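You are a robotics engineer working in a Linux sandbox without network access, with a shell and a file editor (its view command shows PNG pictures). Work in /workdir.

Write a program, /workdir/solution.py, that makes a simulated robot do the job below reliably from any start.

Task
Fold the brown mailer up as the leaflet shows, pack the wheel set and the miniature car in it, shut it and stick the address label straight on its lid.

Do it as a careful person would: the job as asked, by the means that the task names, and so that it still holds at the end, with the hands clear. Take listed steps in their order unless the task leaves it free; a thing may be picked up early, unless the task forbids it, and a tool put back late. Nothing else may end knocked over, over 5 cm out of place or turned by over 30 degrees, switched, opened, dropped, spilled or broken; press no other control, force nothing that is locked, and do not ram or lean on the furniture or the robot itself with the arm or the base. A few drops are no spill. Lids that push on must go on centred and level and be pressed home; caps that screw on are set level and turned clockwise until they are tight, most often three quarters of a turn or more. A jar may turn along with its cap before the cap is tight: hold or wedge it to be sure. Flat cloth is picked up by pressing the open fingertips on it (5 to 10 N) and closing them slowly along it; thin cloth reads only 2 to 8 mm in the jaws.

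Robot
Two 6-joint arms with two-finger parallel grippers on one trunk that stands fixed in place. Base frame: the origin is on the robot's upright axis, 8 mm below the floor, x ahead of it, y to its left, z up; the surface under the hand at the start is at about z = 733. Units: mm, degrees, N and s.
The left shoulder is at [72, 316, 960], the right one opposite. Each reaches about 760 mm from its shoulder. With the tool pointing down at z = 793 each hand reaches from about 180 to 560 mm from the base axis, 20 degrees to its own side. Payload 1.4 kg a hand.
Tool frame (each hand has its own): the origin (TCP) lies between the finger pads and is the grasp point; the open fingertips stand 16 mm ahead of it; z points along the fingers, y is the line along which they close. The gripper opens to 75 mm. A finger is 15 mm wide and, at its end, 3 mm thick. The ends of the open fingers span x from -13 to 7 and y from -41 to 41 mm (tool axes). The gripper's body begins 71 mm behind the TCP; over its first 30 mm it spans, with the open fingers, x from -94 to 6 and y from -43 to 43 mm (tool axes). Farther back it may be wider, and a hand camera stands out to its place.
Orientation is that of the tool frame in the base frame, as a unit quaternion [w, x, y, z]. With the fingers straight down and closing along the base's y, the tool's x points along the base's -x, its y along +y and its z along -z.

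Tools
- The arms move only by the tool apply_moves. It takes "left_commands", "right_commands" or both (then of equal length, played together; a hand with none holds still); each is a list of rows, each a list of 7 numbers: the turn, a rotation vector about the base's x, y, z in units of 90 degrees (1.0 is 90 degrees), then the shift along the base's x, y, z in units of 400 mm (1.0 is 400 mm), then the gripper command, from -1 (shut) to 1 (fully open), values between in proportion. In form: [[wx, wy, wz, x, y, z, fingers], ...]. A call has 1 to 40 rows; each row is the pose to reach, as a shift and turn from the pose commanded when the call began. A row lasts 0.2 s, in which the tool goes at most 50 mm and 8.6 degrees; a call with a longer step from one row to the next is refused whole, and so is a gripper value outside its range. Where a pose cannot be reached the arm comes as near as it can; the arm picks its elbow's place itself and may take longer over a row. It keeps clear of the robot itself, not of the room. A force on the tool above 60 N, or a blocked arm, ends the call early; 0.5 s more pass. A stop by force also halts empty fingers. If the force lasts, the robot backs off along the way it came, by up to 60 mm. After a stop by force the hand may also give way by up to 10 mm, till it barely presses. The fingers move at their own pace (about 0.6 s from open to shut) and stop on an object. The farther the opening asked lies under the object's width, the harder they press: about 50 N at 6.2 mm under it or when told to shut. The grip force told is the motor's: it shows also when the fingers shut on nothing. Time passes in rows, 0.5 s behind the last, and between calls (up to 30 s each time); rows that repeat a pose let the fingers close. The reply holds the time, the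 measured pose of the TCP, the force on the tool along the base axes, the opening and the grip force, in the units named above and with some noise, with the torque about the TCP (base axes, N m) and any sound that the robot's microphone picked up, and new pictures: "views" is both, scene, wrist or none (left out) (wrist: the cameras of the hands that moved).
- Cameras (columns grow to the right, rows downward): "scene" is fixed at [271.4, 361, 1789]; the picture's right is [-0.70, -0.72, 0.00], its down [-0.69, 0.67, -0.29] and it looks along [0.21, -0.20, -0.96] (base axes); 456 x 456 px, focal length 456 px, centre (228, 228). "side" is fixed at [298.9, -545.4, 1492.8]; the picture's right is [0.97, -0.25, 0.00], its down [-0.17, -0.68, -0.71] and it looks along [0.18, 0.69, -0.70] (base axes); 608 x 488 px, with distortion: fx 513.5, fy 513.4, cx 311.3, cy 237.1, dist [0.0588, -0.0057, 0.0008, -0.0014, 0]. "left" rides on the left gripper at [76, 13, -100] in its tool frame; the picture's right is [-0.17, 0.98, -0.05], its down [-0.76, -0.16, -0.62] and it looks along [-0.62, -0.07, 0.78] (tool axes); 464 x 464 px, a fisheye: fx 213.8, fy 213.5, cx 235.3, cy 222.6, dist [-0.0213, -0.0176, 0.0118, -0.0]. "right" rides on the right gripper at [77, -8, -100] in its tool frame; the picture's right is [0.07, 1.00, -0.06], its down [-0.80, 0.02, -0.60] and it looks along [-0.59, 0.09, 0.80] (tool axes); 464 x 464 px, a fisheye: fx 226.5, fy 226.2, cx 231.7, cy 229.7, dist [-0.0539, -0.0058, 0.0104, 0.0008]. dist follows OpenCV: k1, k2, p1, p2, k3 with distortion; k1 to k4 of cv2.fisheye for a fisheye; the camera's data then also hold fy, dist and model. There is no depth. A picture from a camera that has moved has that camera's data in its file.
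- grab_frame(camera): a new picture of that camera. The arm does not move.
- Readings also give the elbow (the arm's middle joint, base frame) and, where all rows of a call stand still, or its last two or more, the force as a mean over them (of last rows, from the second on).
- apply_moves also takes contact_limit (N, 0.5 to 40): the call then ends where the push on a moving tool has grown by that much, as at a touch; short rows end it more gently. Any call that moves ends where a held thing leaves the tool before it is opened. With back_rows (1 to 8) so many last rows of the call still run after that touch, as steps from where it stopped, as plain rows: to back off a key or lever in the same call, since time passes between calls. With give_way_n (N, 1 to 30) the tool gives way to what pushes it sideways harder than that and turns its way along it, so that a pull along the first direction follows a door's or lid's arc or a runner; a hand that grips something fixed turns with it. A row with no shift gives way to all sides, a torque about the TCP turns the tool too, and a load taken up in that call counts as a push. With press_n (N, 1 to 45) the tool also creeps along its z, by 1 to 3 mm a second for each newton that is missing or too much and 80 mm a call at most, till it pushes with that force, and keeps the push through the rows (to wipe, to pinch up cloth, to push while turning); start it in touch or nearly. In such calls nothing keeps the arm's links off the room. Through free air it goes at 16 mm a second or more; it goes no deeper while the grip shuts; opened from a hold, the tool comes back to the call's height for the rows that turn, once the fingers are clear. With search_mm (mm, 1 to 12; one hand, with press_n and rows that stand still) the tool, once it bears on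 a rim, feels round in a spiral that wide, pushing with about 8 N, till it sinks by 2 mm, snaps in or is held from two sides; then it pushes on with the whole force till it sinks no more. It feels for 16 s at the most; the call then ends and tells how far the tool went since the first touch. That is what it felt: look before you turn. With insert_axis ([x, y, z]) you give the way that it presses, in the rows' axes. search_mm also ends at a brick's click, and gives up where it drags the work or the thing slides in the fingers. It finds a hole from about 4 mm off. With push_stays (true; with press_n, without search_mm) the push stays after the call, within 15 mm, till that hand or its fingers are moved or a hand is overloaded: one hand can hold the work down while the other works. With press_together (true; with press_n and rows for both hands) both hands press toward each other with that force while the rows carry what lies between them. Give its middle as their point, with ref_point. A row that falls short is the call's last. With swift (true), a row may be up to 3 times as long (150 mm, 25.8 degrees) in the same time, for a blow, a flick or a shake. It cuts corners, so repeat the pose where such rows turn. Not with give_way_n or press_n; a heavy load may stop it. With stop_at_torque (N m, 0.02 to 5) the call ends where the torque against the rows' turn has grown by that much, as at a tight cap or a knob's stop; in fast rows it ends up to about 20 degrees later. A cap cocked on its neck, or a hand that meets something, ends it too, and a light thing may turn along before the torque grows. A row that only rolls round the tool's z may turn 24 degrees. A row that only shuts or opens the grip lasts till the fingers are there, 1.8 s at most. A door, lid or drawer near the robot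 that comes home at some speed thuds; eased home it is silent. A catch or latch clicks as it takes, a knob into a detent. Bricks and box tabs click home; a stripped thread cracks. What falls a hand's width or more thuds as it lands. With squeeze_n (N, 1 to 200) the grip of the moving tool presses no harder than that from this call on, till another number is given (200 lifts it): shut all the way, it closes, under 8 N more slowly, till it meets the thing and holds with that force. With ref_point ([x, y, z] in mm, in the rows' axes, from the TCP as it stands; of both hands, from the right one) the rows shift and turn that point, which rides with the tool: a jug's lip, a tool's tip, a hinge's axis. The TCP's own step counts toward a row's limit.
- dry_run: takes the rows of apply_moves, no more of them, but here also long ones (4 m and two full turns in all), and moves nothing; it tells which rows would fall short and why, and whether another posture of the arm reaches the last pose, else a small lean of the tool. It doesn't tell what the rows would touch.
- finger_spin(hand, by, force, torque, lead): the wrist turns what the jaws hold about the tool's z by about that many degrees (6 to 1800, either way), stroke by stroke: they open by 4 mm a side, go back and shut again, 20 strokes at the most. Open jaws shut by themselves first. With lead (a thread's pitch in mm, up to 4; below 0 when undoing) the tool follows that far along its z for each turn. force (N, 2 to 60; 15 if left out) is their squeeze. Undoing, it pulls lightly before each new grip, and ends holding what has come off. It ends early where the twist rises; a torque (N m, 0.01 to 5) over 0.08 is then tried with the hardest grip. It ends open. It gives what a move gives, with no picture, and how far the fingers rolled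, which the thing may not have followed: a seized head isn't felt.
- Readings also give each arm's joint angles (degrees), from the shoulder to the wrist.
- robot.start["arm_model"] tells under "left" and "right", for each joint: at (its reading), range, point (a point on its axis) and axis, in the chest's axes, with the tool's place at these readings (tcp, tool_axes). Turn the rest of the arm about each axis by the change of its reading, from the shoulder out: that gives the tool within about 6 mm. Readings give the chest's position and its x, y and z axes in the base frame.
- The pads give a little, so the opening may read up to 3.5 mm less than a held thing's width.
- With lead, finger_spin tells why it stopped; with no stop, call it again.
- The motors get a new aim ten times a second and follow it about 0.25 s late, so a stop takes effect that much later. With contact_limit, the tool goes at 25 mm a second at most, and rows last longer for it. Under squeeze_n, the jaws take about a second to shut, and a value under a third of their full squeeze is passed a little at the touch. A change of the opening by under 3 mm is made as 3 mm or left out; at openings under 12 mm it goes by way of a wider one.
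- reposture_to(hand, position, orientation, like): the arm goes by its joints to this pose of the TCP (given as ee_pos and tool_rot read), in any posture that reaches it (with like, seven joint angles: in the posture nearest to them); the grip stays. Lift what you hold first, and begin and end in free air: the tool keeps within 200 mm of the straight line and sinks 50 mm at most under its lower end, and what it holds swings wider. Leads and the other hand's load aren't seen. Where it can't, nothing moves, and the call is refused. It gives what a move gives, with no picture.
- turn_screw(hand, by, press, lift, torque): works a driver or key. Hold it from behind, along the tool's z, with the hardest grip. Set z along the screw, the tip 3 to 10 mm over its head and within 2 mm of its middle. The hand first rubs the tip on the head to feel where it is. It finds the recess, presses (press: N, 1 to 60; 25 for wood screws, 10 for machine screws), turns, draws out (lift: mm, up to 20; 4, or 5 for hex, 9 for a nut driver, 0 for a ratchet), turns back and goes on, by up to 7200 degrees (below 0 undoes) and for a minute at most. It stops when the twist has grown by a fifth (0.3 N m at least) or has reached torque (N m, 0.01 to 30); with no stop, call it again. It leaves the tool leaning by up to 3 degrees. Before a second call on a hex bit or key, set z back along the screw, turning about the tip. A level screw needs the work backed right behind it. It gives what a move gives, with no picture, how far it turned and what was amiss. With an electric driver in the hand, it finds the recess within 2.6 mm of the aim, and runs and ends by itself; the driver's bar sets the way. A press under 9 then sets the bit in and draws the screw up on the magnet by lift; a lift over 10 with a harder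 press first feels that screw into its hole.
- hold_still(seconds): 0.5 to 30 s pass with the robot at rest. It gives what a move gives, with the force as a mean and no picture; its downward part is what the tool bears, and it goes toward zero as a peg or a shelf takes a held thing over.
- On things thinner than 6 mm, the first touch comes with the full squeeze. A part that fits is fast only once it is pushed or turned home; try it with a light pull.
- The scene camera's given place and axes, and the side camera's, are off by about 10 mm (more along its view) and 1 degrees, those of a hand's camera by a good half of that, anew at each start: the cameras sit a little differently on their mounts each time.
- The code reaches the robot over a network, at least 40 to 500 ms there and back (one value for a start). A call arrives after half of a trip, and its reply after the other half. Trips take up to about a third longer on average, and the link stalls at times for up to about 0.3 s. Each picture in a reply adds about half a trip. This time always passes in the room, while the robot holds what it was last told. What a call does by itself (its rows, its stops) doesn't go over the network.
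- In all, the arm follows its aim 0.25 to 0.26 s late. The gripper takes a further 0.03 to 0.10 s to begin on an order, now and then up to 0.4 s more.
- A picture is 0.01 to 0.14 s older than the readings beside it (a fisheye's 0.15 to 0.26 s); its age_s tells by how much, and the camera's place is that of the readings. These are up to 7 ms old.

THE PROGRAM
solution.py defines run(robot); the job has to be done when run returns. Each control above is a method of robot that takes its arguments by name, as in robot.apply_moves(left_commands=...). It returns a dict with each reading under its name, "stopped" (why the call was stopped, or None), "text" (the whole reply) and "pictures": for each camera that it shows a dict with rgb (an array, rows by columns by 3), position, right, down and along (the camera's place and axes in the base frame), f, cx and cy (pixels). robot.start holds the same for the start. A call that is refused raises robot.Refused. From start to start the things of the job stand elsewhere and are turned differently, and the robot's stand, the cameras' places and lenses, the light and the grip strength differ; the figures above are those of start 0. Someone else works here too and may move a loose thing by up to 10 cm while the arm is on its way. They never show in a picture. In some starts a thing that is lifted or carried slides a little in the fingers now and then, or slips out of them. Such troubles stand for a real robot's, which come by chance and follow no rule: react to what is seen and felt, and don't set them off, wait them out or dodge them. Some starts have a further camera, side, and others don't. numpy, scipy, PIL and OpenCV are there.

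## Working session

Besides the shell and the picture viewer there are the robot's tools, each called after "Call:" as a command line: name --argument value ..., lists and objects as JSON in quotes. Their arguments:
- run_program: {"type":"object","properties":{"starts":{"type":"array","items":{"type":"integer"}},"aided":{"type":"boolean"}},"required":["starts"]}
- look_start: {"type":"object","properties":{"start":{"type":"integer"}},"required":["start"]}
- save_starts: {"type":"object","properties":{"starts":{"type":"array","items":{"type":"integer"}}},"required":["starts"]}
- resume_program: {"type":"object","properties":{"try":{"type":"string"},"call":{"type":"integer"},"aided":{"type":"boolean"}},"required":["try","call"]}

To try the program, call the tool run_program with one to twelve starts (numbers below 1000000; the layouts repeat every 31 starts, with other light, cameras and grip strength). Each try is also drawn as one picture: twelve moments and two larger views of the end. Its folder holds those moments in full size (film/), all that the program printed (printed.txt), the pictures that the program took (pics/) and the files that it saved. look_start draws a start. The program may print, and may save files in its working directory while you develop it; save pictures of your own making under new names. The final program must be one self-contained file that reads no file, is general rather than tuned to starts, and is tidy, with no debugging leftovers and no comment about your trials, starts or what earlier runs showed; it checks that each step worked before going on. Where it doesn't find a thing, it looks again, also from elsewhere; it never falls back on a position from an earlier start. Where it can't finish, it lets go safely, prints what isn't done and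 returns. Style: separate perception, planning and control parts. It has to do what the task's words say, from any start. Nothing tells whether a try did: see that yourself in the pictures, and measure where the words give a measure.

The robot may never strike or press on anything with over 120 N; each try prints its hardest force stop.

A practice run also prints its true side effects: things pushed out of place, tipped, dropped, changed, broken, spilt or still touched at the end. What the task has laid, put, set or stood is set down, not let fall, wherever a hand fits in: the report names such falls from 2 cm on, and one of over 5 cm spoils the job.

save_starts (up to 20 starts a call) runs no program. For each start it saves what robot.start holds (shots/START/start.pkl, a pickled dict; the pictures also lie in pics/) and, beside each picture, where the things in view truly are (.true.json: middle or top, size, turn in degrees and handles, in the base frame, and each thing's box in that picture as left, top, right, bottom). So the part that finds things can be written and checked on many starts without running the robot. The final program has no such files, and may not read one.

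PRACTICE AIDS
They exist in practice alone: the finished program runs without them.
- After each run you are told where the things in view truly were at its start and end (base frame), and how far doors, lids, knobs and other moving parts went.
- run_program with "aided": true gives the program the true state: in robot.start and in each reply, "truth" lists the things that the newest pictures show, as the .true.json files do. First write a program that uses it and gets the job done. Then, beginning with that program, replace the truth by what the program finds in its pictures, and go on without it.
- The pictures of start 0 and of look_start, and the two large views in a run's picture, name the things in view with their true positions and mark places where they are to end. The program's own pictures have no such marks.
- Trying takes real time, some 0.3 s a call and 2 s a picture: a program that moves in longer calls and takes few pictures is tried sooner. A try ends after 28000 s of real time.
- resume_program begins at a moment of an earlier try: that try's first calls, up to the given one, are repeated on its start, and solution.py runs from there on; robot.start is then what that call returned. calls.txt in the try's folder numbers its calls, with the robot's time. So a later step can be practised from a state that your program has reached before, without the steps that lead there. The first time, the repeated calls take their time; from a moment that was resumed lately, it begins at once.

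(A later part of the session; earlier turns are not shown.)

```bash
cd /workdir && ls && cat mk.sh && wc -l src/*.py exp/g.py
```

```text
__pycache__
cal_off.pkl
exp
layouts.pkl
mk.sh
o.sh
o2.sh
old
pics
runs
shots
solution.py
src
start0
tools
v
#!/bin/bash
cd /workdir; cat src/[0-9]*.py src/dev.py "$@" > solution.py; python3 -m py_compile solution.py
   112 src/10_geometry.py
   120 src/20_arm.py
    98 src/30_mailer.py
    40 src/35_things.py
    90 src/40_camera.py
   140 src/42_fit.py
    52 src/44_track.py
    85 src/46_site.py
    63 src/50_paths.py
   268 src/52_folds.py
    63 src/54_goods.py
   144 src/56_stations.py
   179 src/60_control.py
   410 src/70_job.py
    37 src/base0.py
    92 src/dev.py
    33 src/kin0.py
    49 exp/g.py
  2075 total
```

```bash
cd /workdir && cat src/0*.py src/10_geometry.py src/20_arm.py src/30_mailer.py src/35_things.py
```

```text
import re
from contextlib import contextmanager
from copy import copy

import cv2
import numpy as np
from scipy.optimize import least_squares
from scipy.spatial import cKDTree
from scipy.spatial.transform import Rotation

# =====================================================================================================
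# Geometry
# =====================================================================================================

X, Y, Z = np.eye(3)
LEFT, RIGHT = 'left', 'right'
HANDS = (LEFT, RIGHT)
SIDE = {LEFT: 1, RIGHT: -1}
OTHER = {LEFT: RIGHT, RIGHT: LEFT}


class Failure(Exception):
    """A step that could not be done."""


class Mishap(Exception):
    """A move that went wrong; the step may be tried again."""


def vec(*values):
    return np.array(values, float)


def unit(v):
    v = np.asarray(v, float)
    return v / (np.linalg.norm(v, axis=-1, keepdims=True) + 1e-12)


def cos(degrees):
    return np.cos(np.radians(degrees))


def sin(degrees):
    return np.sin(np.radians(degrees))


def bearing(v):
    return np.degrees(np.arctan2(v[1], v[0]))


def wrap(degrees, period=360.0):
    return (degrees + period / 2) % period - period / 2


def turn(rotation_vector):
    """Rotation matrix of a rotation vector in degrees."""
    return cv2.Rodrigues(np.radians(np.asarray(rotation_vector, float)))[0]


def turn_vector(matrix):
    return np.degrees(Rotation.from_matrix(matrix).as_rotvec())


class Pose:
    """A rigid transform; `pose @ x` applies it to another pose or to points."""

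    def __init__(self, p=(0, 0, 0), R=None):
        self.p = np.array(p, float)
        self.R = np.eye(3) if R is None else R

    def __matmul__(self, other):
        if isinstance(other, Pose):
            return Pose(self.R @ other.p + self.p, self.R @ other.R)
        return np.asarray(other, float) @ self.R.T + self.p

    def inverse(self):
        return Pose(-self.R.T @ self.p, self.R.T)

    def shifted(self, by):
        return Pose(self.p + by, self.R)

    def toward(self, other, share):
        return Pose(self.p + share * (other.p - self.p), turn(share * turn_vector(other.R @ self.R.T)) @ self.R)

    def gap(self, other):
        """Distance and angle to another pose."""
        return np.linalg.norm(other.p - self.p), np.linalg.norm(turn_vector(other.R @ self.R.T))

    @property
    def yaw(self):
        return bearing(self.R[:, 0])


def level_pose(x, y, z, yaw):
    return Pose((x, y, z), turn(yaw * Z))


def level_grid(frame, half_x, half_y, step):
    """Points of a level plane round the origin of a frame, x along the rows of the array and y along its columns."""
    xs, ys = np.meshgrid(np.arange(-half_x, half_x + 1e-6, step), np.arange(-half_y, half_y + 1e-6, step), indexing='ij')
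    return frame @ np.stack([xs, ys, np.zeros_like(xs)], axis=-1)


def nudged(pose, change):
    """The pose, shifted and turned in its own axes."""
    return pose @ Pose(change[:3], turn(change[3:]))


def difference(pose, other):
    """The nudge that leads from one pose to the other."""
    change = pose.inverse() @ other
    return np.r_[change.p, np.degrees(cv2.Rodrigues(change.R)[0][:, 0])]

# =====================================================================================================
# Models: the arms
# =====================================================================================================

SHOULDER_OFFSET, UPPER_ARM, FOREARM, FOREARM_OFFSET, WRIST = 20.0, 264.1, 245.0, 59.9, 73.8
WRIST_TO_TCP = vec(44.0, 0, 166.5)
TCP_TO_TIP = vec(0, 0, 16.0)
JOINT_RANGE = np.array([[-148, 173], [-88, 118], [2, 175], [-88, 88], [2, 178], [-118, 118]], float)
STRETCHED_ELBOW, JOINT_RESERVE = 28.0, 4.0
OPEN = 75.0
CAMERA_HULL = np.array([(92, y, z) for y in (-28, 28) for z in (-108, -150)], float)


def arm_foot(hand):
    return vec(60, 300 * SIDE[hand], 960)


def arm_chain(hand, q):
    """Pose of the TCP, and a point and the axis of each joint, at the joint angles q."""
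    s = SIDE[hand]
    r1 = turn(-s * q[0] * Z)
    r2, r3, r4 = (r1 @ turn(pitch * Y) for pitch in np.cumsum(q[1:4]))
    r5 = r4 @ turn(-s * (q[4] - 90) * X)
    r6 = r5 @ turn(-s * q[5] * Z)
    points = np.cumsum([arm_foot(hand), r1[:, 0] * SHOULDER_OFFSET, r2[:, 2] * UPPER_ARM,
                        r3 @ (-FOREARM_OFFSET, 0, FOREARM), r4[:, 2] * WRIST, np.zeros(3)], axis=0)
    axes = np.array([-s * Z, r1[:, 1], r1[:, 1], r1[:, 1], -s * r4[:, 0], -s * r5[:, 2]])
    return Pose(points[4] + r6 @ WRIST_TO_TCP, r6), points, axes


def arm_joints(hand, p, R):
    """Joint angles for a pose of the TCP, or for arrays of poses; an elbow angle under its range means too far."""
    s = SIDE[hand]
    x, y, z = np.moveaxis(p - R @ WRIST_TO_TCP - arm_foot(hand), -1, 0)
    yaw = np.arctan2(y, x)
    aside = np.cos(yaw)[..., None] * R[..., 1, :] - np.sin(yaw)[..., None] * R[..., 0, :]
    pitch = np.arctan2(np.cos(yaw) * R[..., 0, 2] + np.sin(yaw) * R[..., 1, 2], R[..., 2, 2]) % (2 * np.pi)
    out = np.hypot(x, y) - SHOULDER_OFFSET - WRIST * np.sin(pitch)
    up = z - WRIST * np.cos(pitch)
    fore = np.hypot(FOREARM, FOREARM_OFFSET)
    stretch = (out ** 2 + up ** 2 - UPPER_ARM ** 2 - fore ** 2) / (2 * UPPER_ARM * fore)
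    bend = np.arccos(np.clip(stretch, -1, 1))
    shoulder = np.arctan2(out, up) - np.arctan2(fore * np.sin(bend), UPPER_ARM + fore * np.cos(bend))
    elbow = bend + np.arctan2(FOREARM_OFFSET, FOREARM) - np.maximum(stretch - 1, 0)
    return np.degrees(np.stack([-s * yaw, shoulder, elbow, pitch - shoulder - elbow,
                                np.pi / 2 + s * np.arcsin(np.clip(aside[..., 2], -1, 1)),
                                -s * np.arctan2(aside[..., 0], aside[..., 1])], axis=-1))


def joint_margins(q):
    """Degrees that are left to each joint limit."""
    return np.concatenate([q - JOINT_RANGE[:, 0], JOINT_RANGE[:, 1] - q, q[..., 2:3] - STRETCHED_ELBOW], axis=-1)


def gripper_hull(opening):
    """Outer points of the fingers and of the gripper's body, from the point between the fingertips, in tool axes."""
    half = opening / 2
    corners = [(7, half + 2.4, 0), (-7, half + 2.4, 0), (-26, half + 7, 20), (7, half + 13, 40), (-46, half + 13, 40),
               (-70, half + 15, 55), (7, 32, 70), (-100, 30, 65), (7, 62, 78), (-44, 66, 75), (-95, 62, 78), (7, 62, 102),
               (-95, 62, 102), (-12, 32, 200), (-76, 32, 200)]
    return np.array([(x, side * y, -back) for x, y, back in corners for side in (-1, 1)], float)


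def gravity_torques(hand, q):
    """Rough torque of the arm's own weight at each joint, N m."""
    tcp, points, axes = arm_chain(hand, q)
    centres = np.vstack([(points[1:4] + points[2:5]) / 2, points[4] + 20 * tcp.R[:, 2], points[4] + 85 * tcp.R[:, 2]])
    weights = vec(1.3, 1.0, 0.45, 0.4, 0.55) * 9.81e-3
    carried = np.arange(1, 6)[None, :] >= np.arange(6)[:, None]
    levers = ((centres[None] - points[:, None]) * (carried * weights)[..., None]).sum(axis=1)
    return levers[:, 0] * axes[:, 1] - levers[:, 1] * axes[:, 0]


class ArmErrors:
    """How an arm and its camera truly stand, against what its motors read."""

    OFFSET, SAG, PLAY, FOOT, LEAN, EYE = (slice(a, b) for a, b in ((0, 6), (6, 12), (12, 18), (18, 21), (21, 23), (23, 29)))
    TYPICAL = np.r_[np.zeros(6), 0, 0.05, 0.05, 0.25, 0.1, 0, 0.13, 0.0, 0.0, 0.05, 0.07, 0.09,
                    np.zeros(4), -0.5, np.zeros(6)]
    SPREAD = np.r_[0.7, 0.7, 0.7, 2.5, 2.5, 2.5, 1e-3, 0.04, 0.06, 0.3, 0.4, 1e-3, np.full(6, 0.06),
                   5, 4, 3, 0.25, 0.3, 3.5, 3.5, 8, 0.35, 0.35, 0.35]

    def __init__(self, hand, values=None):
        self.hand = hand
        self.values = self.TYPICAL.copy() if values is None else values
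        lean = turn(np.r_[self.values[self.LEAN], 0])
        self.foot = Pose(arm_foot(hand) - lean @ arm_foot(hand) + self.values[self.FOOT], lean)
        self.eye = Pose(self.values[self.EYE][:3], turn(self.values[self.EYE][3:]))

    def joint_errors(self, load, heading):
        return self.values[self.OFFSET] + self.values[self.SAG] * load - self.values[self.PLAY] * heading

    def true_tcp(self, q, heading, load=None):
        """True pose of the TCP at read joint angles; heading is the way each joint last moved."""
        load = gravity_torques(self.hand, q) if load is None else load
        return self.foot @ arm_chain(self.hand, q + self.joint_errors(load, heading))[0]

    def true_joints(self, tip):
        tcp = self.foot.inverse() @ tip @ Pose(-TCP_TO_TIP)
        return arm_joints(self.hand, tcp.p, tcp.R)

    def joint_margins(self, tip):
        return joint_margins(self.true_joints(tip) - self.values[self.OFFSET])

    def within_reach(self, tip):
        """The pose itself, or turned about the fingertips as little as the joint limits ask for."""
        if self.joint_margins(tip).min() >= JOINT_RESERVE:
            return tip

        def misfit(lean):
            return np.r_[lean, 8 * np.minimum(self.joint_margins(Pose(tip.p, turn(lean) @ tip.R)) - JOINT_RESERVE, 0)]

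        outward = np.cross(unit((tip.p - arm_foot(self.hand)) * (1, 1, 0)), Z)
        first = next((lean for lean in range(2, 70, 4)
                      if self.true_joints(Pose(tip.p, turn(lean * outward) @ tip.R))[2] > STRETCHED_ELBOW), 0)
        leaning = Pose(tip.p, turn(least_squares(misfit, first * outward, max_nfev=15).x) @ tip.R)
        if self.joint_margins(leaning).min() < 1:
            raise Failure('the %s hand cannot reach %s' % (self.hand, tip.p.round()))
        return leaning


# =====================================================================================================
# Models: the mailer
#
# Its frame lies on the table under the middle of its floor: u along its length, v toward the lid, w up.
# =====================================================================================================

CARD = 3.0
HALF_LENGTH, HALF_DEPTH, HEIGHT = 88.3, 53.5, 64.7
EAR_HINGE, WING_HINGE, TOP_HINGE, INNER_HINGE, INNER_EDGE = 85.0, 77.0, 151.4, 158.1, 220.0
LID_HINGE, FLAP_HINGE, FLAP_EDGE = 116.7, 220.3, 276.0
END = {LEFT: -1, RIGHT: 1}


class Panel:
    """A flat piece of the blank, hinged to its parent along a crease across `outward`, that far from the middle."""

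    def __init__(self, parent, outward, crease, outline):
        self.parent, self.axis, self.pivot = parent, np.cross(outward, Z), crease * outward + CARD / 2 * Z
        corners = np.c_[np.array(outline, float), np.full(len(outline), CARD / 2)]
        if np.cross(corners, np.roll(corners, -1, axis=0))[:, 2].sum() < 0:
            corners = corners[::-1]
        self.rim, self.marks, self.tangents = trace(corners)

    def fold(self, angle):
        rotation = turn(angle * self.axis)
        return Pose(self.pivot - rotation @ self.pivot, rotation)


def trace(corners, spacing=5.0):
    """A closed outline in short pieces; and points along its longer sides, with their directions."""
    rim, marks, tangents = [], [], []
    for start, end in zip(corners, np.roll(corners, -1, axis=0)):
        length, along = np.linalg.norm(end - start), unit(end - start)
        rim += list(np.linspace(start, end, 1 + int(length / 15), endpoint=False))
        for distance in np.linspace(3, length - 3, int(length / spacing)) if length >= 10 else ():
            marks.append(start + distance * along)
            tangents.append(along)
    return np.array(rim), np.array(marks), np.array(tangents)


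def cut_panels():
    def whole(half):
        return half + [(-u, v) for u, v in half[::-1]]

    flap_corner = [(50.5 + 22 * cos(a), 254 + 22 * sin(a)) for a in range(0, 91, 18)]
    panels = {
        'floor': Panel(None, X, 0, whole([(HALF_LENGTH, -HALF_DEPTH), (HALF_LENGTH, HALF_DEPTH)])),
        'front': Panel('floor', -Y, HALF_DEPTH,
                       whole([(4, -107.5), (10, -116.6), (EAR_HINGE, -116.6), (EAR_HINGE, -HALF_DEPTH)])),
        'back': Panel('floor', Y, HALF_DEPTH, whole([(EAR_HINGE, HALF_DEPTH), (EAR_HINGE, LID_HINGE)])),
        'lid': Panel('back', Y, LID_HINGE, whole([(WING_HINGE, LID_HINGE), (WING_HINGE, FLAP_HINGE)])),
        'flap': Panel('lid', Y, FLAP_HINGE, whole([(72.5, FLAP_HINGE)] + flap_corner))}
    ear = [(EAR_HINGE, 56.5), (135, 60), (135, 99), (110, 113), (EAR_HINGE, 114)]
    wing = [(WING_HINGE, 119.5), (90, 122), (100, 127), (110, 135), (120, 146), (131, 161), (131, 192), (WING_HINGE, 212)]
    inner = [(INNER_HINGE, 50), (INNER_EDGE, 48), (INNER_EDGE, 39), (223.5, 37), (223.5, 19), (INNER_EDGE, 17)]
    for side, end in END.items():
        for name, parent, crease, outline in (
                ('front ear', 'front', EAR_HINGE, [(u, -v) for u, v in ear]),
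                ('back ear', 'back', EAR_HINGE, ear),
                ('wing', 'lid', WING_HINGE, wing),
                ('outer', 'floor', HALF_LENGTH, [(HALF_LENGTH, HALF_DEPTH), (TOP_HINGE, HALF_DEPTH)]),
                ('top', side + ' outer', TOP_HINGE, [(TOP_HINGE, 50), (INNER_HINGE, 50)]),
                ('inner', side + ' top', INNER_HINGE, inner)):
            if name in ('outer', 'top', 'inner'):
                outline = outline + [(u, -v) for u, v in outline[::-1]]
            panels[side + ' ' + name] = Panel(parent, end * X, crease, [(end * u, v) for u, v in outline])
    return panels


PANELS = cut_panels()


class Mailer:
    """Where the mailer stands and how far each panel is folded."""

    def __init__(self, pose, angles=None):
        self.pose, self.angles = pose, dict(angles or {})

    def folded(self, angles):
        return Mailer(self.pose, {**self.angles, **angles})

    def panel_poses(self):
        poses = {None: self.pose}
        for name, panel in PANELS.items():
            angle = self.angles.get(name, 0)
            poses[name] = poses[panel.parent] @ panel.fold(angle) if angle else poses[panel.parent]
        return [(panel, poses[name]) for name, panel in PANELS.items()]

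    def rims(self):
        return [pose @ panel.rim for panel, pose in self.panel_poses()]

    def edges(self):
        """Points along the panels' edges, the edges' directions, and the step from there to a face of the card."""
        parts = [(pose @ panel.marks, panel.tangents @ pose.R.T, np.tile(CARD / 2 * pose.R[:, 2], (len(panel.marks), 1)))
                 for panel, pose in self.panel_poses()]
        return [np.vstack(column) for column in zip(*parts)]


# =====================================================================================================
# Models: the other things on the table
# =====================================================================================================

WHEEL_SET, CAR = 'wheel set', 'miniature car'
FEEDER_SIZE, LABEL_SIZE, LABEL_ON_FEEDER = vec(120, 118, 75), vec(54, 80), vec(0, -43, 75)
GOODS_HEIGHT = 19.0


class Block:
    """A box-shaped thing; its pose is that of the middle of its foot."""

    def __init__(self, pose, size):
        self.pose, self.size = pose, np.array(size, float)

    def distance(self, points):
        """How far points are from it; below zero inside."""
        beyond = np.abs(self.pose.inverse() @ points) - self.size * (0.5, 0.5, 1)
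        return np.linalg.norm(np.maximum(beyond, 0), axis=-1) + np.minimum(beyond.max(axis=-1), 0)

    def footprint(self):
        return level_grid(self.pose, *self.size[:2] / 2, self.size[1] / 4).reshape(-1, 3)


class Table:
    """The free part of the table; its origin lies at the near left corner, with x toward the leaflet."""

    def __init__(self, pose, depth, feeder):
        self.pose, self.depth, self.feeder = pose, depth, feeder

    def margin(self, points):
        """How far points lie inside the near and the left edge."""
        local = self.pose.inverse() @ points
        return np.minimum(local[..., 0], -local[..., 1])

    def clearance(self, points):
        """How far points are from the label feeder and the leaflet."""
        return np.minimum(self.feeder.distance(points), self.depth - (self.pose.inverse() @ points)[..., 0])cat: 'src/0*.py': No such file or directory
```

```bash
cd /workdir && cat src/40_camera.py src/42_fit.py src/44_track.py src/46_site.py
```

```text
# =====================================================================================================
# Perception: pictures
# =====================================================================================================

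class Posture:
    """The state of an arm at the moment of a picture."""

    def __init__(self, data, hand):
        self.q, self.heading, self.load = hand.loaded_q, hand.heading, gravity_torques(hand.name, hand.loaded_q)
        self.mount = hand.reading.inverse() @ Pose(data['position'], np.array([data['right'], data['down'], data['along']]).T)

    def camera_pose(self, errors):
        return errors.true_tcp(self.q, self.heading, self.load) @ self.mount @ errors.eye


class Picture:
    """A picture of a hand's fisheye camera."""

    def __init__(self, data, hand):
        self.hand, self.posture = hand.name, Posture(data, hand)
        self.pose = self.posture.camera_pose(hand.errors)
        self.focal, self.centre = vec(data['f'], data.get('fy', data['f'])), vec(data['cx'], data['cy']) - 0.5
        self.distortion = np.r_[data['dist'][::-1], 1]
        self.rgb = np.asarray(data['rgb'], np.float32)
        logs = np.log(cv2.GaussianBlur(self.rgb, (0, 0), 0.9) + 4)
        self.tint, self.light = logs[..., :2] - logs[..., 1:], logs.mean(axis=2)
        self.clear = self.field_of_view(hand.width)

    def field_of_view(self, opening):
        """The pixels inside the lens's circle that the gripper leaves free."""
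        field = cv2.circle(np.zeros(self.light.shape, np.uint8), self.centre.astype(int), int(0.47 * len(self.light)), 1, -1)
        gripper = self.project(gripper_hull(opening + 4) + TCP_TO_TIP + 3 * Z, self.posture.mount)
        return cv2.fillConvexPoly(field, cv2.convexHull(gripper.astype(np.int32)), 0) > 0

    def project(self, points, pose=None):
        local = (pose or self.pose).inverse() @ points
        radius = np.linalg.norm(local[..., :2], axis=-1) + 1e-9
        angle = np.minimum(np.arctan2(radius, local[..., 2]), 1.5)
        return local[..., :2] * (angle * np.polyval(self.distortion, angle ** 2) / radius)[..., None] * self.focal + self.centre

    def at(self, image, points):
        """What an image of this picture's size shows at these points of the room."""
        return sample(image, self.project(points))

    def silhouette(self, rims):
        mask = np.zeros(self.light.shape, np.uint8)
        pixels = np.round(16 * self.project(np.vstack(rims))).astype(np.int32)
        for outline in np.split(pixels, np.cumsum([len(rim) for rim in rims])[:-1]):
            cv2.fillPoly(mask, [outline], 1, shift=4)
        return mask


def sample(image, pixels):
    grid = pixels.astype(np.float32).reshape(len(pixels), -1, 2)
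    return cv2.remap(np.asarray(image, np.float32), grid, None, cv2.INTER_LINEAR).reshape(pixels.shape[:-1] + image.shape[2:])


def ramp(values, zero, one):
    return np.clip((values - zero) / (one - zero), 0, 1)


class Palette:
    """The colours of the card and of the table, as one camera shows them."""

    def __init__(self, picture, blank):
        inside = picture.silhouette(blank.rims())
        around = (cv2.dilate(inside, np.ones((41, 41))) > cv2.dilate(inside, np.ones((13, 13)))) & picture.clear
        around &= picture.light > np.median(picture.light[around])
        self.table = np.median(picture.tint[around], axis=0)
        card = (cv2.erode(inside, np.ones((9, 9))) > 0) & picture.clear
        card &= picture.tint.sum(axis=2) >= min(self.table.sum() + 0.2, picture.tint[card].sum(axis=1).max())
        self.card = np.median(picture.tint[card], axis=0)

    def hues(self, picture):
        """Each pixel's tint as its share of the way from table to card, and as its step aside (yellow over zero)."""
        axis = (self.card - self.table) / np.sum((self.card - self.table) ** 2)
        return (picture.tint - self.table) @ axis, (picture.tint - self.table) @ (-axis[1], axis[0])

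    def card_and_ground(self, picture):
        """How surely each pixel shows card, and how surely it shows what lies behind; a gripper is neither."""
        brown, aside = self.hues(picture)
        card = ramp(brown, 0.35, 0.65) * ramp(np.abs(aside) / np.maximum(brown, 1), 0.5, 0.3) * picture.clear
        level = np.percentile(picture.light[card > 0.9], 75) if (card > 0.9).any() else 0
        return card, (1 - card) * ramp(picture.light, level - 0.25, level) * picture.clear

    def table_light(self, picture):
        pale = picture.clear & (np.abs(picture.tint - self.table).max(axis=2) < 0.12)
        return np.percentile(picture.light[pale if pale.sum() > 500 else picture.clear], 50)


# =====================================================================================================
# Perception: the mailer's outline, and the arms' calibration on it
# =====================================================================================================

def best_match(image, template_at, yaws):
    """Score, row and column of the template's middle, and yaw at which a turned template fits an image best."""
    found = []
    for yaw in yaws:
        template = template_at(yaw).astype(np.float32)
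        margin = len(template) // 2
        scores = cv2.matchTemplate(np.pad(image.astype(np.float32), margin), template, cv2.TM_CCORR)
        found.append((scores.max(), np.unravel_index(scores.argmax(), scores.shape), yaw))
    return max(found)


def search_blank(picture, table_height):
    """A rough pose of the flat blank: where its shape best covers what is browner than the table."""
    step, reach = 5.0, 64
    grid = level_grid(level_pose(450, 0, table_height, 0), 450, 700, step)
    warmth, light, clear = (picture.at(image, grid) for image in (picture.tint.sum(axis=2), picture.light, picture.clear))
    bright = light > np.percentile(light[clear > 0.5], 65)
    excess = warmth - np.median(warmth[bright])
    brown = ramp(excess, 0.12, 0.3) * ramp(excess, 1.4, 1.0)
    evidence = (brown - (1 - brown) * ramp(light - np.median(light[bright]), -0.7, -0.4)) * clear

    def template_at(yaw):
        inside = np.zeros((2 * reach + 1,) * 2, np.uint8)
        for rim in Mailer(level_pose(0, 0, 0, yaw)).rims():
            cv2.fillPoly(inside, [np.round(rim[:, 1::-1] / step + reach).astype(np.int32)], 1)
        return 2.0 * inside - cv2.dilate(inside, cv2.getStructuringElement(cv2.MORPH_ELLIPSE, (13, 13)))

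    _, cell, yaw = best_match(evidence, template_at, range(-180, 180, 4))
    return Mailer(level_pose(*grid[cell], yaw))


class EdgeMatches:
    """Points of the mailer's silhouette, and where a picture shows the card to end near each of them."""

    def __init__(self, picture, card, ground, mailer, radius):
        points, tangents, faces = mailer.edges()
        pixels = picture.project(points)
        along = unit(picture.project(points + tangents) - pixels)
        normals = np.c_[along[:, 1], -along[:, 0]]
        outward = picture.project(points + np.cross(tangents, faces)) - pixels
        normals *= np.sign(np.sum(outward * normals, axis=1))[:, None]
        face = np.sign(np.sum((picture.project(points + faces) - pixels) * normals, axis=1))
        pixels = picture.project(points + face[:, None] * faces)

        def across(image, offsets):
            return sample(image, pixels[:, None] + normals[:, None] * offsets[..., None])

        free = across(picture.silhouette(mailer.rims()), np.arange(2.0, 8.0)).max(axis=1) < 0.5
        offsets = np.arange(-radius - 4, radius + 4.1, 0.5)
        before, behind = (cv2.blur(across(image, offsets), (7, 1)) for image in (card, ground))
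        contrast = before[:, 3:-13] + behind[:, 13:-3]
        best = np.argmax(contrast - 0.15 * np.abs(offsets[8:-8]) / radius, axis=1)
        offset = offsets[8:-8][best]
        for _ in range(2):
            window = np.arange(-3.0, 3.1, 0.5)
            rise = np.maximum(np.diff(across(picture.rgb[..., 1], offset[:, None] + window), axis=1), 0) ** 2
            offset = offset + rise @ (window[1:] - 0.25) / (rise.sum(axis=1) + 1e-6)
        self.shown = free & (across(card + ground, vec(-4, -2, 2, 4)).mean(axis=1) > 0.7)
        self.found = free & (contrast[np.arange(len(best)), best] > 1.5)
        self.face, self.normals = face[self.found, None], normals[self.found]
        self.pixels = (pixels + offset[:, None] * normals)[self.found]
        self.picture = picture

    def misses(self, edges, camera):
        points, _, faces = edges
        pixels = self.picture.project(points[self.found] + self.face * faces[self.found], camera)
        return np.sum((pixels - self.pixels) * self.normals, axis=1)


def refine(misses, values, spread, tolerance, rounds=3):
    """Robust least squares with a prior round zero; gives the values and the information that the misses hold."""
    for _ in range(rounds):
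        residual = misses(values)
        slopes = np.array([(misses(values + 0.01 * step) - residual) / 0.01 for step in np.eye(len(values))]).T
        change = np.zeros(len(values))
        for _ in range(4):
            weights = 0.1 / (tolerance ** 2 + (residual + slopes @ change) ** 2)
            information = slopes.T @ (weights[:, None] * slopes)
            change = -np.linalg.solve(information + np.diag(spread ** -2.0), slopes.T @ (weights * residual) + values / spread ** 2)
        values = values + change
    return values, information


class Sighting:
    """The pose of a camera against the flat blank, measured on the blank's outline."""

    SPREAD, JITTER = vec(30, 30, 30, 5, 5, 5), vec(0.4, 0.4, 0.4, 0.06, 0.06, 0.06)

    def __init__(self, picture, palette, blank):
        card, ground = palette.card_and_ground(picture)
        trial, edges, change = copy(picture), blank.edges(), np.zeros(6)
        for radius, tolerance in ((28, 7), (18, 4), (10, 2), (5, 1), (3, 0.5)):
            matches = EdgeMatches(trial, card, ground, blank, radius)
            change, information = refine(lambda x: matches.misses(edges, nudged(picture.pose, x)), change, self.SPREAD, tolerance)
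            trial.pose = nudged(picture.pose, change)
        self.hits = int(np.sum(np.abs(matches.misses(edges, trial.pose)) < 0.8))
        self.good = self.hits >= max(60, 0.6 * matches.shown.sum())
        self.hand, self.posture, self.camera = picture.hand, picture.posture, blank.pose.inverse() @ trial.pose
        covariance = np.linalg.inv(information + np.diag(self.SPREAD ** -2.0)) + np.diag(self.JITTER ** 2)
        self.weight = np.linalg.cholesky(np.linalg.inv(covariance)).T


class Calibration:
    """Finds the errors of both arms, and the places where the blank has lain, from all sightings of it."""

    def __init__(self):
        self.errors = {name: ArmErrors(name) for name in HANDS}
        self.places, self.sightings, self.cost = [], [], 0.0

    def add(self, place, sightings):
        """Takes in sightings of the blank at a new place; gives how that shifts what was seen before, or None if they clash."""
        places, size = self.places + [place], len(ArmErrors.TYPICAL)
        every = self.sightings + [(len(self.places), sighting) for sighting in sightings]

        def unpack(values):
            errors = {name: ArmErrors(name, values[k * size:(k + 1) * size]) for k, name in enumerate(HANDS)}
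            return errors, [level_pose(x, y, values[2 * size], yaw) for x, y, yaw in values[2 * size + 1:].reshape(-1, 3)]

        def misfit(values):
            errors, poses = unpack(values)
            misses = np.array([seen.weight @ difference(poses[index] @ seen.camera, seen.posture.camera_pose(errors[seen.hand]))
                               for index, seen in every])
            misses /= (1 + np.sum(misses ** 2, axis=1, keepdims=True) / 25) ** 0.25
            return np.r_[misses.ravel(), np.concatenate([(errors[name].values - ArmErrors.TYPICAL) / ArmErrors.SPREAD for name in HANDS])]

        if min(sum(seen.hand == name for seen in sightings) for name in HANDS) < 2:
            return None
        start = np.r_[self.errors[LEFT].values, self.errors[RIGHT].values, place.p[2], np.ravel([(*p.p[:2], p.yaw) for p in places])]
        result = least_squares(misfit, start, x_scale='jac', ftol=1e-3, max_nfev=12)
        print('calibration', len(sightings), '%.0f' % result.cost)
        if result.cost - self.cost > 40 + 6 * len(sightings):
            return None
        (self.errors, self.places), self.sightings, self.cost = unpack(result.x), every, result.cost
        return self.places[0] @ places[0].inverse()


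# =====================================================================================================
# Perception: the mailer as it is being folded
# =====================================================================================================

class MailerFit:
    """The mailer's pose and the angles of its bent panels, as measured in some pictures."""

    def __init__(self, pictures, palettes, expected, ranges):
        self.views = [(picture, *palettes[picture.hand].card_and_ground(picture)) for picture in pictures]
        self.ranges = ranges
        self.fit(expected)
        if not self.good:
            self.fit(self.search_pose(expected))

    def cover(self, mailer):
        rims = mailer.rims()
        return sum(np.sum((card - ground)[picture.silhouette(rims) > 0]) for picture, card, ground in self.views)

    def search_pose(self, mailer):
        for reach, step, turns in ((120, 20, (0,)), (20, 10, range(-40, 41, 8)), (10, 5, (-4, 0, 4))):
            poses = [level_pose(*p, mailer.pose.yaw + yaw) for p in level_grid(mailer.pose, reach, reach, step).reshape(-1, 3) for yaw in turns]
            mailer = max((Mailer(pose, mailer.angles) for pose in poses), key=self.cover)
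        return mailer

    def search_angles(self, mailer):
        expected = mailer.angles
        for name, (low, high) in 2 * list(self.ranges.items()):
            best = max(range(low, high + 1, 4), key=lambda angle: self.cover(mailer.folded({name: angle})) - abs(angle - expected[name]))
            mailer = mailer.folded({name: best})
        return mailer

    def fit(self, start):
        start = self.search_angles(start)
        names = list(start.angles)

        def changed(values):
            return Mailer(start.pose @ level_pose(*values[:2], 0, values[2]),
                          {name: start.angles[name] + change for name, change in zip(names, values[3:])})

        def misses(values):
            edges = changed(values).edges()
            return np.concatenate([found.misses(edges, found.picture.pose) for found in matches])

        values, spread = np.zeros(3 + len(names)), np.r_[15, 15, 6, np.full(len(names), 6.0)]
        for radius, tolerance in ((18, 4), (10, 2), (5, 1), (3, 0.7)):
            matches = [EdgeMatches(*view, changed(values), radius) for view in self.views]
            values, information = refine(misses, values, spread, tolerance, rounds=2)
        self.mailer = changed(values)
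        self.hits, self.shown = int(np.sum(np.abs(misses(values)) < 1.8)), sum(found.shown.sum() for found in matches)
        self.good = self.hits >= max(30, 0.6 * self.shown)


# =====================================================================================================
# Perception: the table, the label feeder and the goods
# =====================================================================================================

def top_view(pictures, palettes, grid):
    """Tint and light against the table's at the points of a level grid, as most pictures show them; nan where none does."""
    layers = []
    for picture in pictures:
        palette, pixels = palettes[picture.hand], picture.project(grid)
        layer = sample(np.dstack([picture.tint - palette.table, picture.light - palette.table_light(picture)]), pixels)
        layers.append(np.ma.masked_array(layer, np.repeat(sample(picture.clear, pixels)[..., None] < 0.99, 3, axis=2)))
    return np.ma.median(np.ma.stack(layers), axis=0).filled(np.nan)


def edge_strengths(view):
    """For each row of a top view, how clearly the colour changes across it all along."""
    change = np.linalg.norm(view[4:] + view[3:-1] - view[1:-3] - view[:-4], axis=2) / 2
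    strengths = np.nansum(ramp(change, 0.03, 0.18), axis=1) / np.maximum(np.isfinite(change).sum(axis=1), 0.7 * view.shape[1])
    return np.pad(strengths, 2)


def first_edge(strengths, step):
    """Distance to the first clear edge."""
    first = np.argmax(strengths >= 0.7 * strengths.max())
    return step * (first + np.argmax(cv2.blur(strengths[:, None], (1, 3))[first:first + 3]))


def find_table(pictures, palettes, blank, feeder):
    """The near edge, the left edge and the foot of the leaflet are the first long lines round the blank."""
    step, middle, found = 4.0, 170, []
    grid = level_grid(level_pose(*blank.pose.p, 0), middle * step, middle * step, step)
    view = top_view(pictures, palettes, grid)
    view[cKDTree(np.vstack(blank.rims())).query(grid, distance_upper_bound=20)[0] < 20] = np.nan
    for yaw in np.arange(-30, 30.1, 1.0):
        turned = cv2.warpAffine(view, cv2.getRotationMatrix2D((middle, middle), -yaw, 1), view.shape[:2], flags=cv2.INTER_NEAREST)
        near = edge_strengths(turned[middle:middle - 90:-1, middle - 110:middle + 70])
        far = edge_strengths(turned[middle:middle + 130, middle - 45:middle + 30])
        found.append((cv2.blur(near[:, None], (1, 3)).max() + 0.3 * far.max(), yaw, turned, first_edge(near, step), first_edge(far, step)))
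    _, yaw, turned, near, far = max(found, key=lambda entry: entry[0])
    left = first_edge(edge_strengths(turned[middle - int(near / step):middle + int(far / step), middle:].swapaxes(0, 1)), step)
    return Table(level_pose(*blank.pose.p, yaw) @ Pose((-near, left, 0)), near + far, feeder)


def rectangle(frame, size, half, step):
    """A template that is one inside a rectangle."""
    local = frame.inverse() @ level_grid(Pose(), half, half, step)
    return np.prod(ramp(np.abs(local[..., :2]) - np.array(size[:2]) / 2, step / 2, -step / 2), axis=2)


def search_feeder(pictures, palettes, near, radius):
    """The feeder, a dark square with the light label over its front edge, and how well that shape fits (1 at best)."""
    step = 4.0
    grid = level_grid(level_pose(near[0], near[1], near[2] + FEEDER_SIZE[2], 0), radius, radius, step)
    view = top_view(pictures, palettes, grid)
    brown = ramp(view[..., :2].sum(axis=2), 0.1, 0.3) * ramp(view[..., 2], -0.1, -0.3)
    dark = np.nan_to_num((2 * ramp(view[..., 2], -0.3, -0.8) - 1) * (1 - brown))

    def template_at(yaw):
        frame = level_pose(0, 0, 0, yaw)
        label = rectangle(frame @ Pose(LABEL_ON_FEEDER), LABEL_SIZE, 112, step)
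        return (1 - label) * (2 * rectangle(frame, FEEDER_SIZE, 112, step) - rectangle(frame, FEEDER_SIZE + 20, 112, step)) - 2 * label

    score, cell, yaw = best_match(dark, template_at, range(-165, -14, 3))
    return Block(level_pose(*grid[cell][:2], near[2], yaw), FEEDER_SIZE), score / np.abs(template_at(yaw)).sum()


def find_good(name, picture, palette, table, near, radius):
    """The blue wheel set or the red car, if this picture shows it whole within a radius of a point; else None."""
    step = 1.5
    grid = level_grid(level_pose(near[0], near[1], table.pose.p[2] + 0.7 * GOODS_HEIGHT, 0), radius, radius, step)
    red, yellow = np.moveaxis(picture.at(picture.tint - palette.table, grid), 2, 0)
    shows = {WHEEL_SET: (red < -0.15) & (red + yellow < -0.45), CAR: red > (palette.card - palette.table)[0] + 0.35}[name]
    seen = (picture.at(picture.clear, grid) > 0.99) & (table.margin(grid) > -25) & (table.feeder.distance(grid) > 30)
    mask = cv2.morphologyEx((shows & seen).astype(np.uint8), cv2.MORPH_CLOSE, np.ones((7, 7)))
    inner, found = cv2.erode(seen.astype(np.uint8), np.ones((5, 5)), borderValue=0), []
    for outline in cv2.findContours(cv2.medianBlur(mask, 3), cv2.RETR_EXTERNAL, cv2.CHAIN_APPROX_NONE)[0]:
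        columns, rows = outline[:, 0].T
        middle, (length, width), yaw = cv2.minAreaRect(grid[rows, columns, :2].astype(np.float32))
        if length < width:
            length, width, yaw = width, length, yaw + 90
        if 50 < length < 110 and 16 < width < 75 and inner[rows, columns].all():
            found.append((cv2.contourArea(outline), Block(level_pose(*middle, table.pose.p[2], yaw), (length, width, GOODS_HEIGHT))))
    return max(found, key=lambda entry: entry[0])[1] if found else None
```

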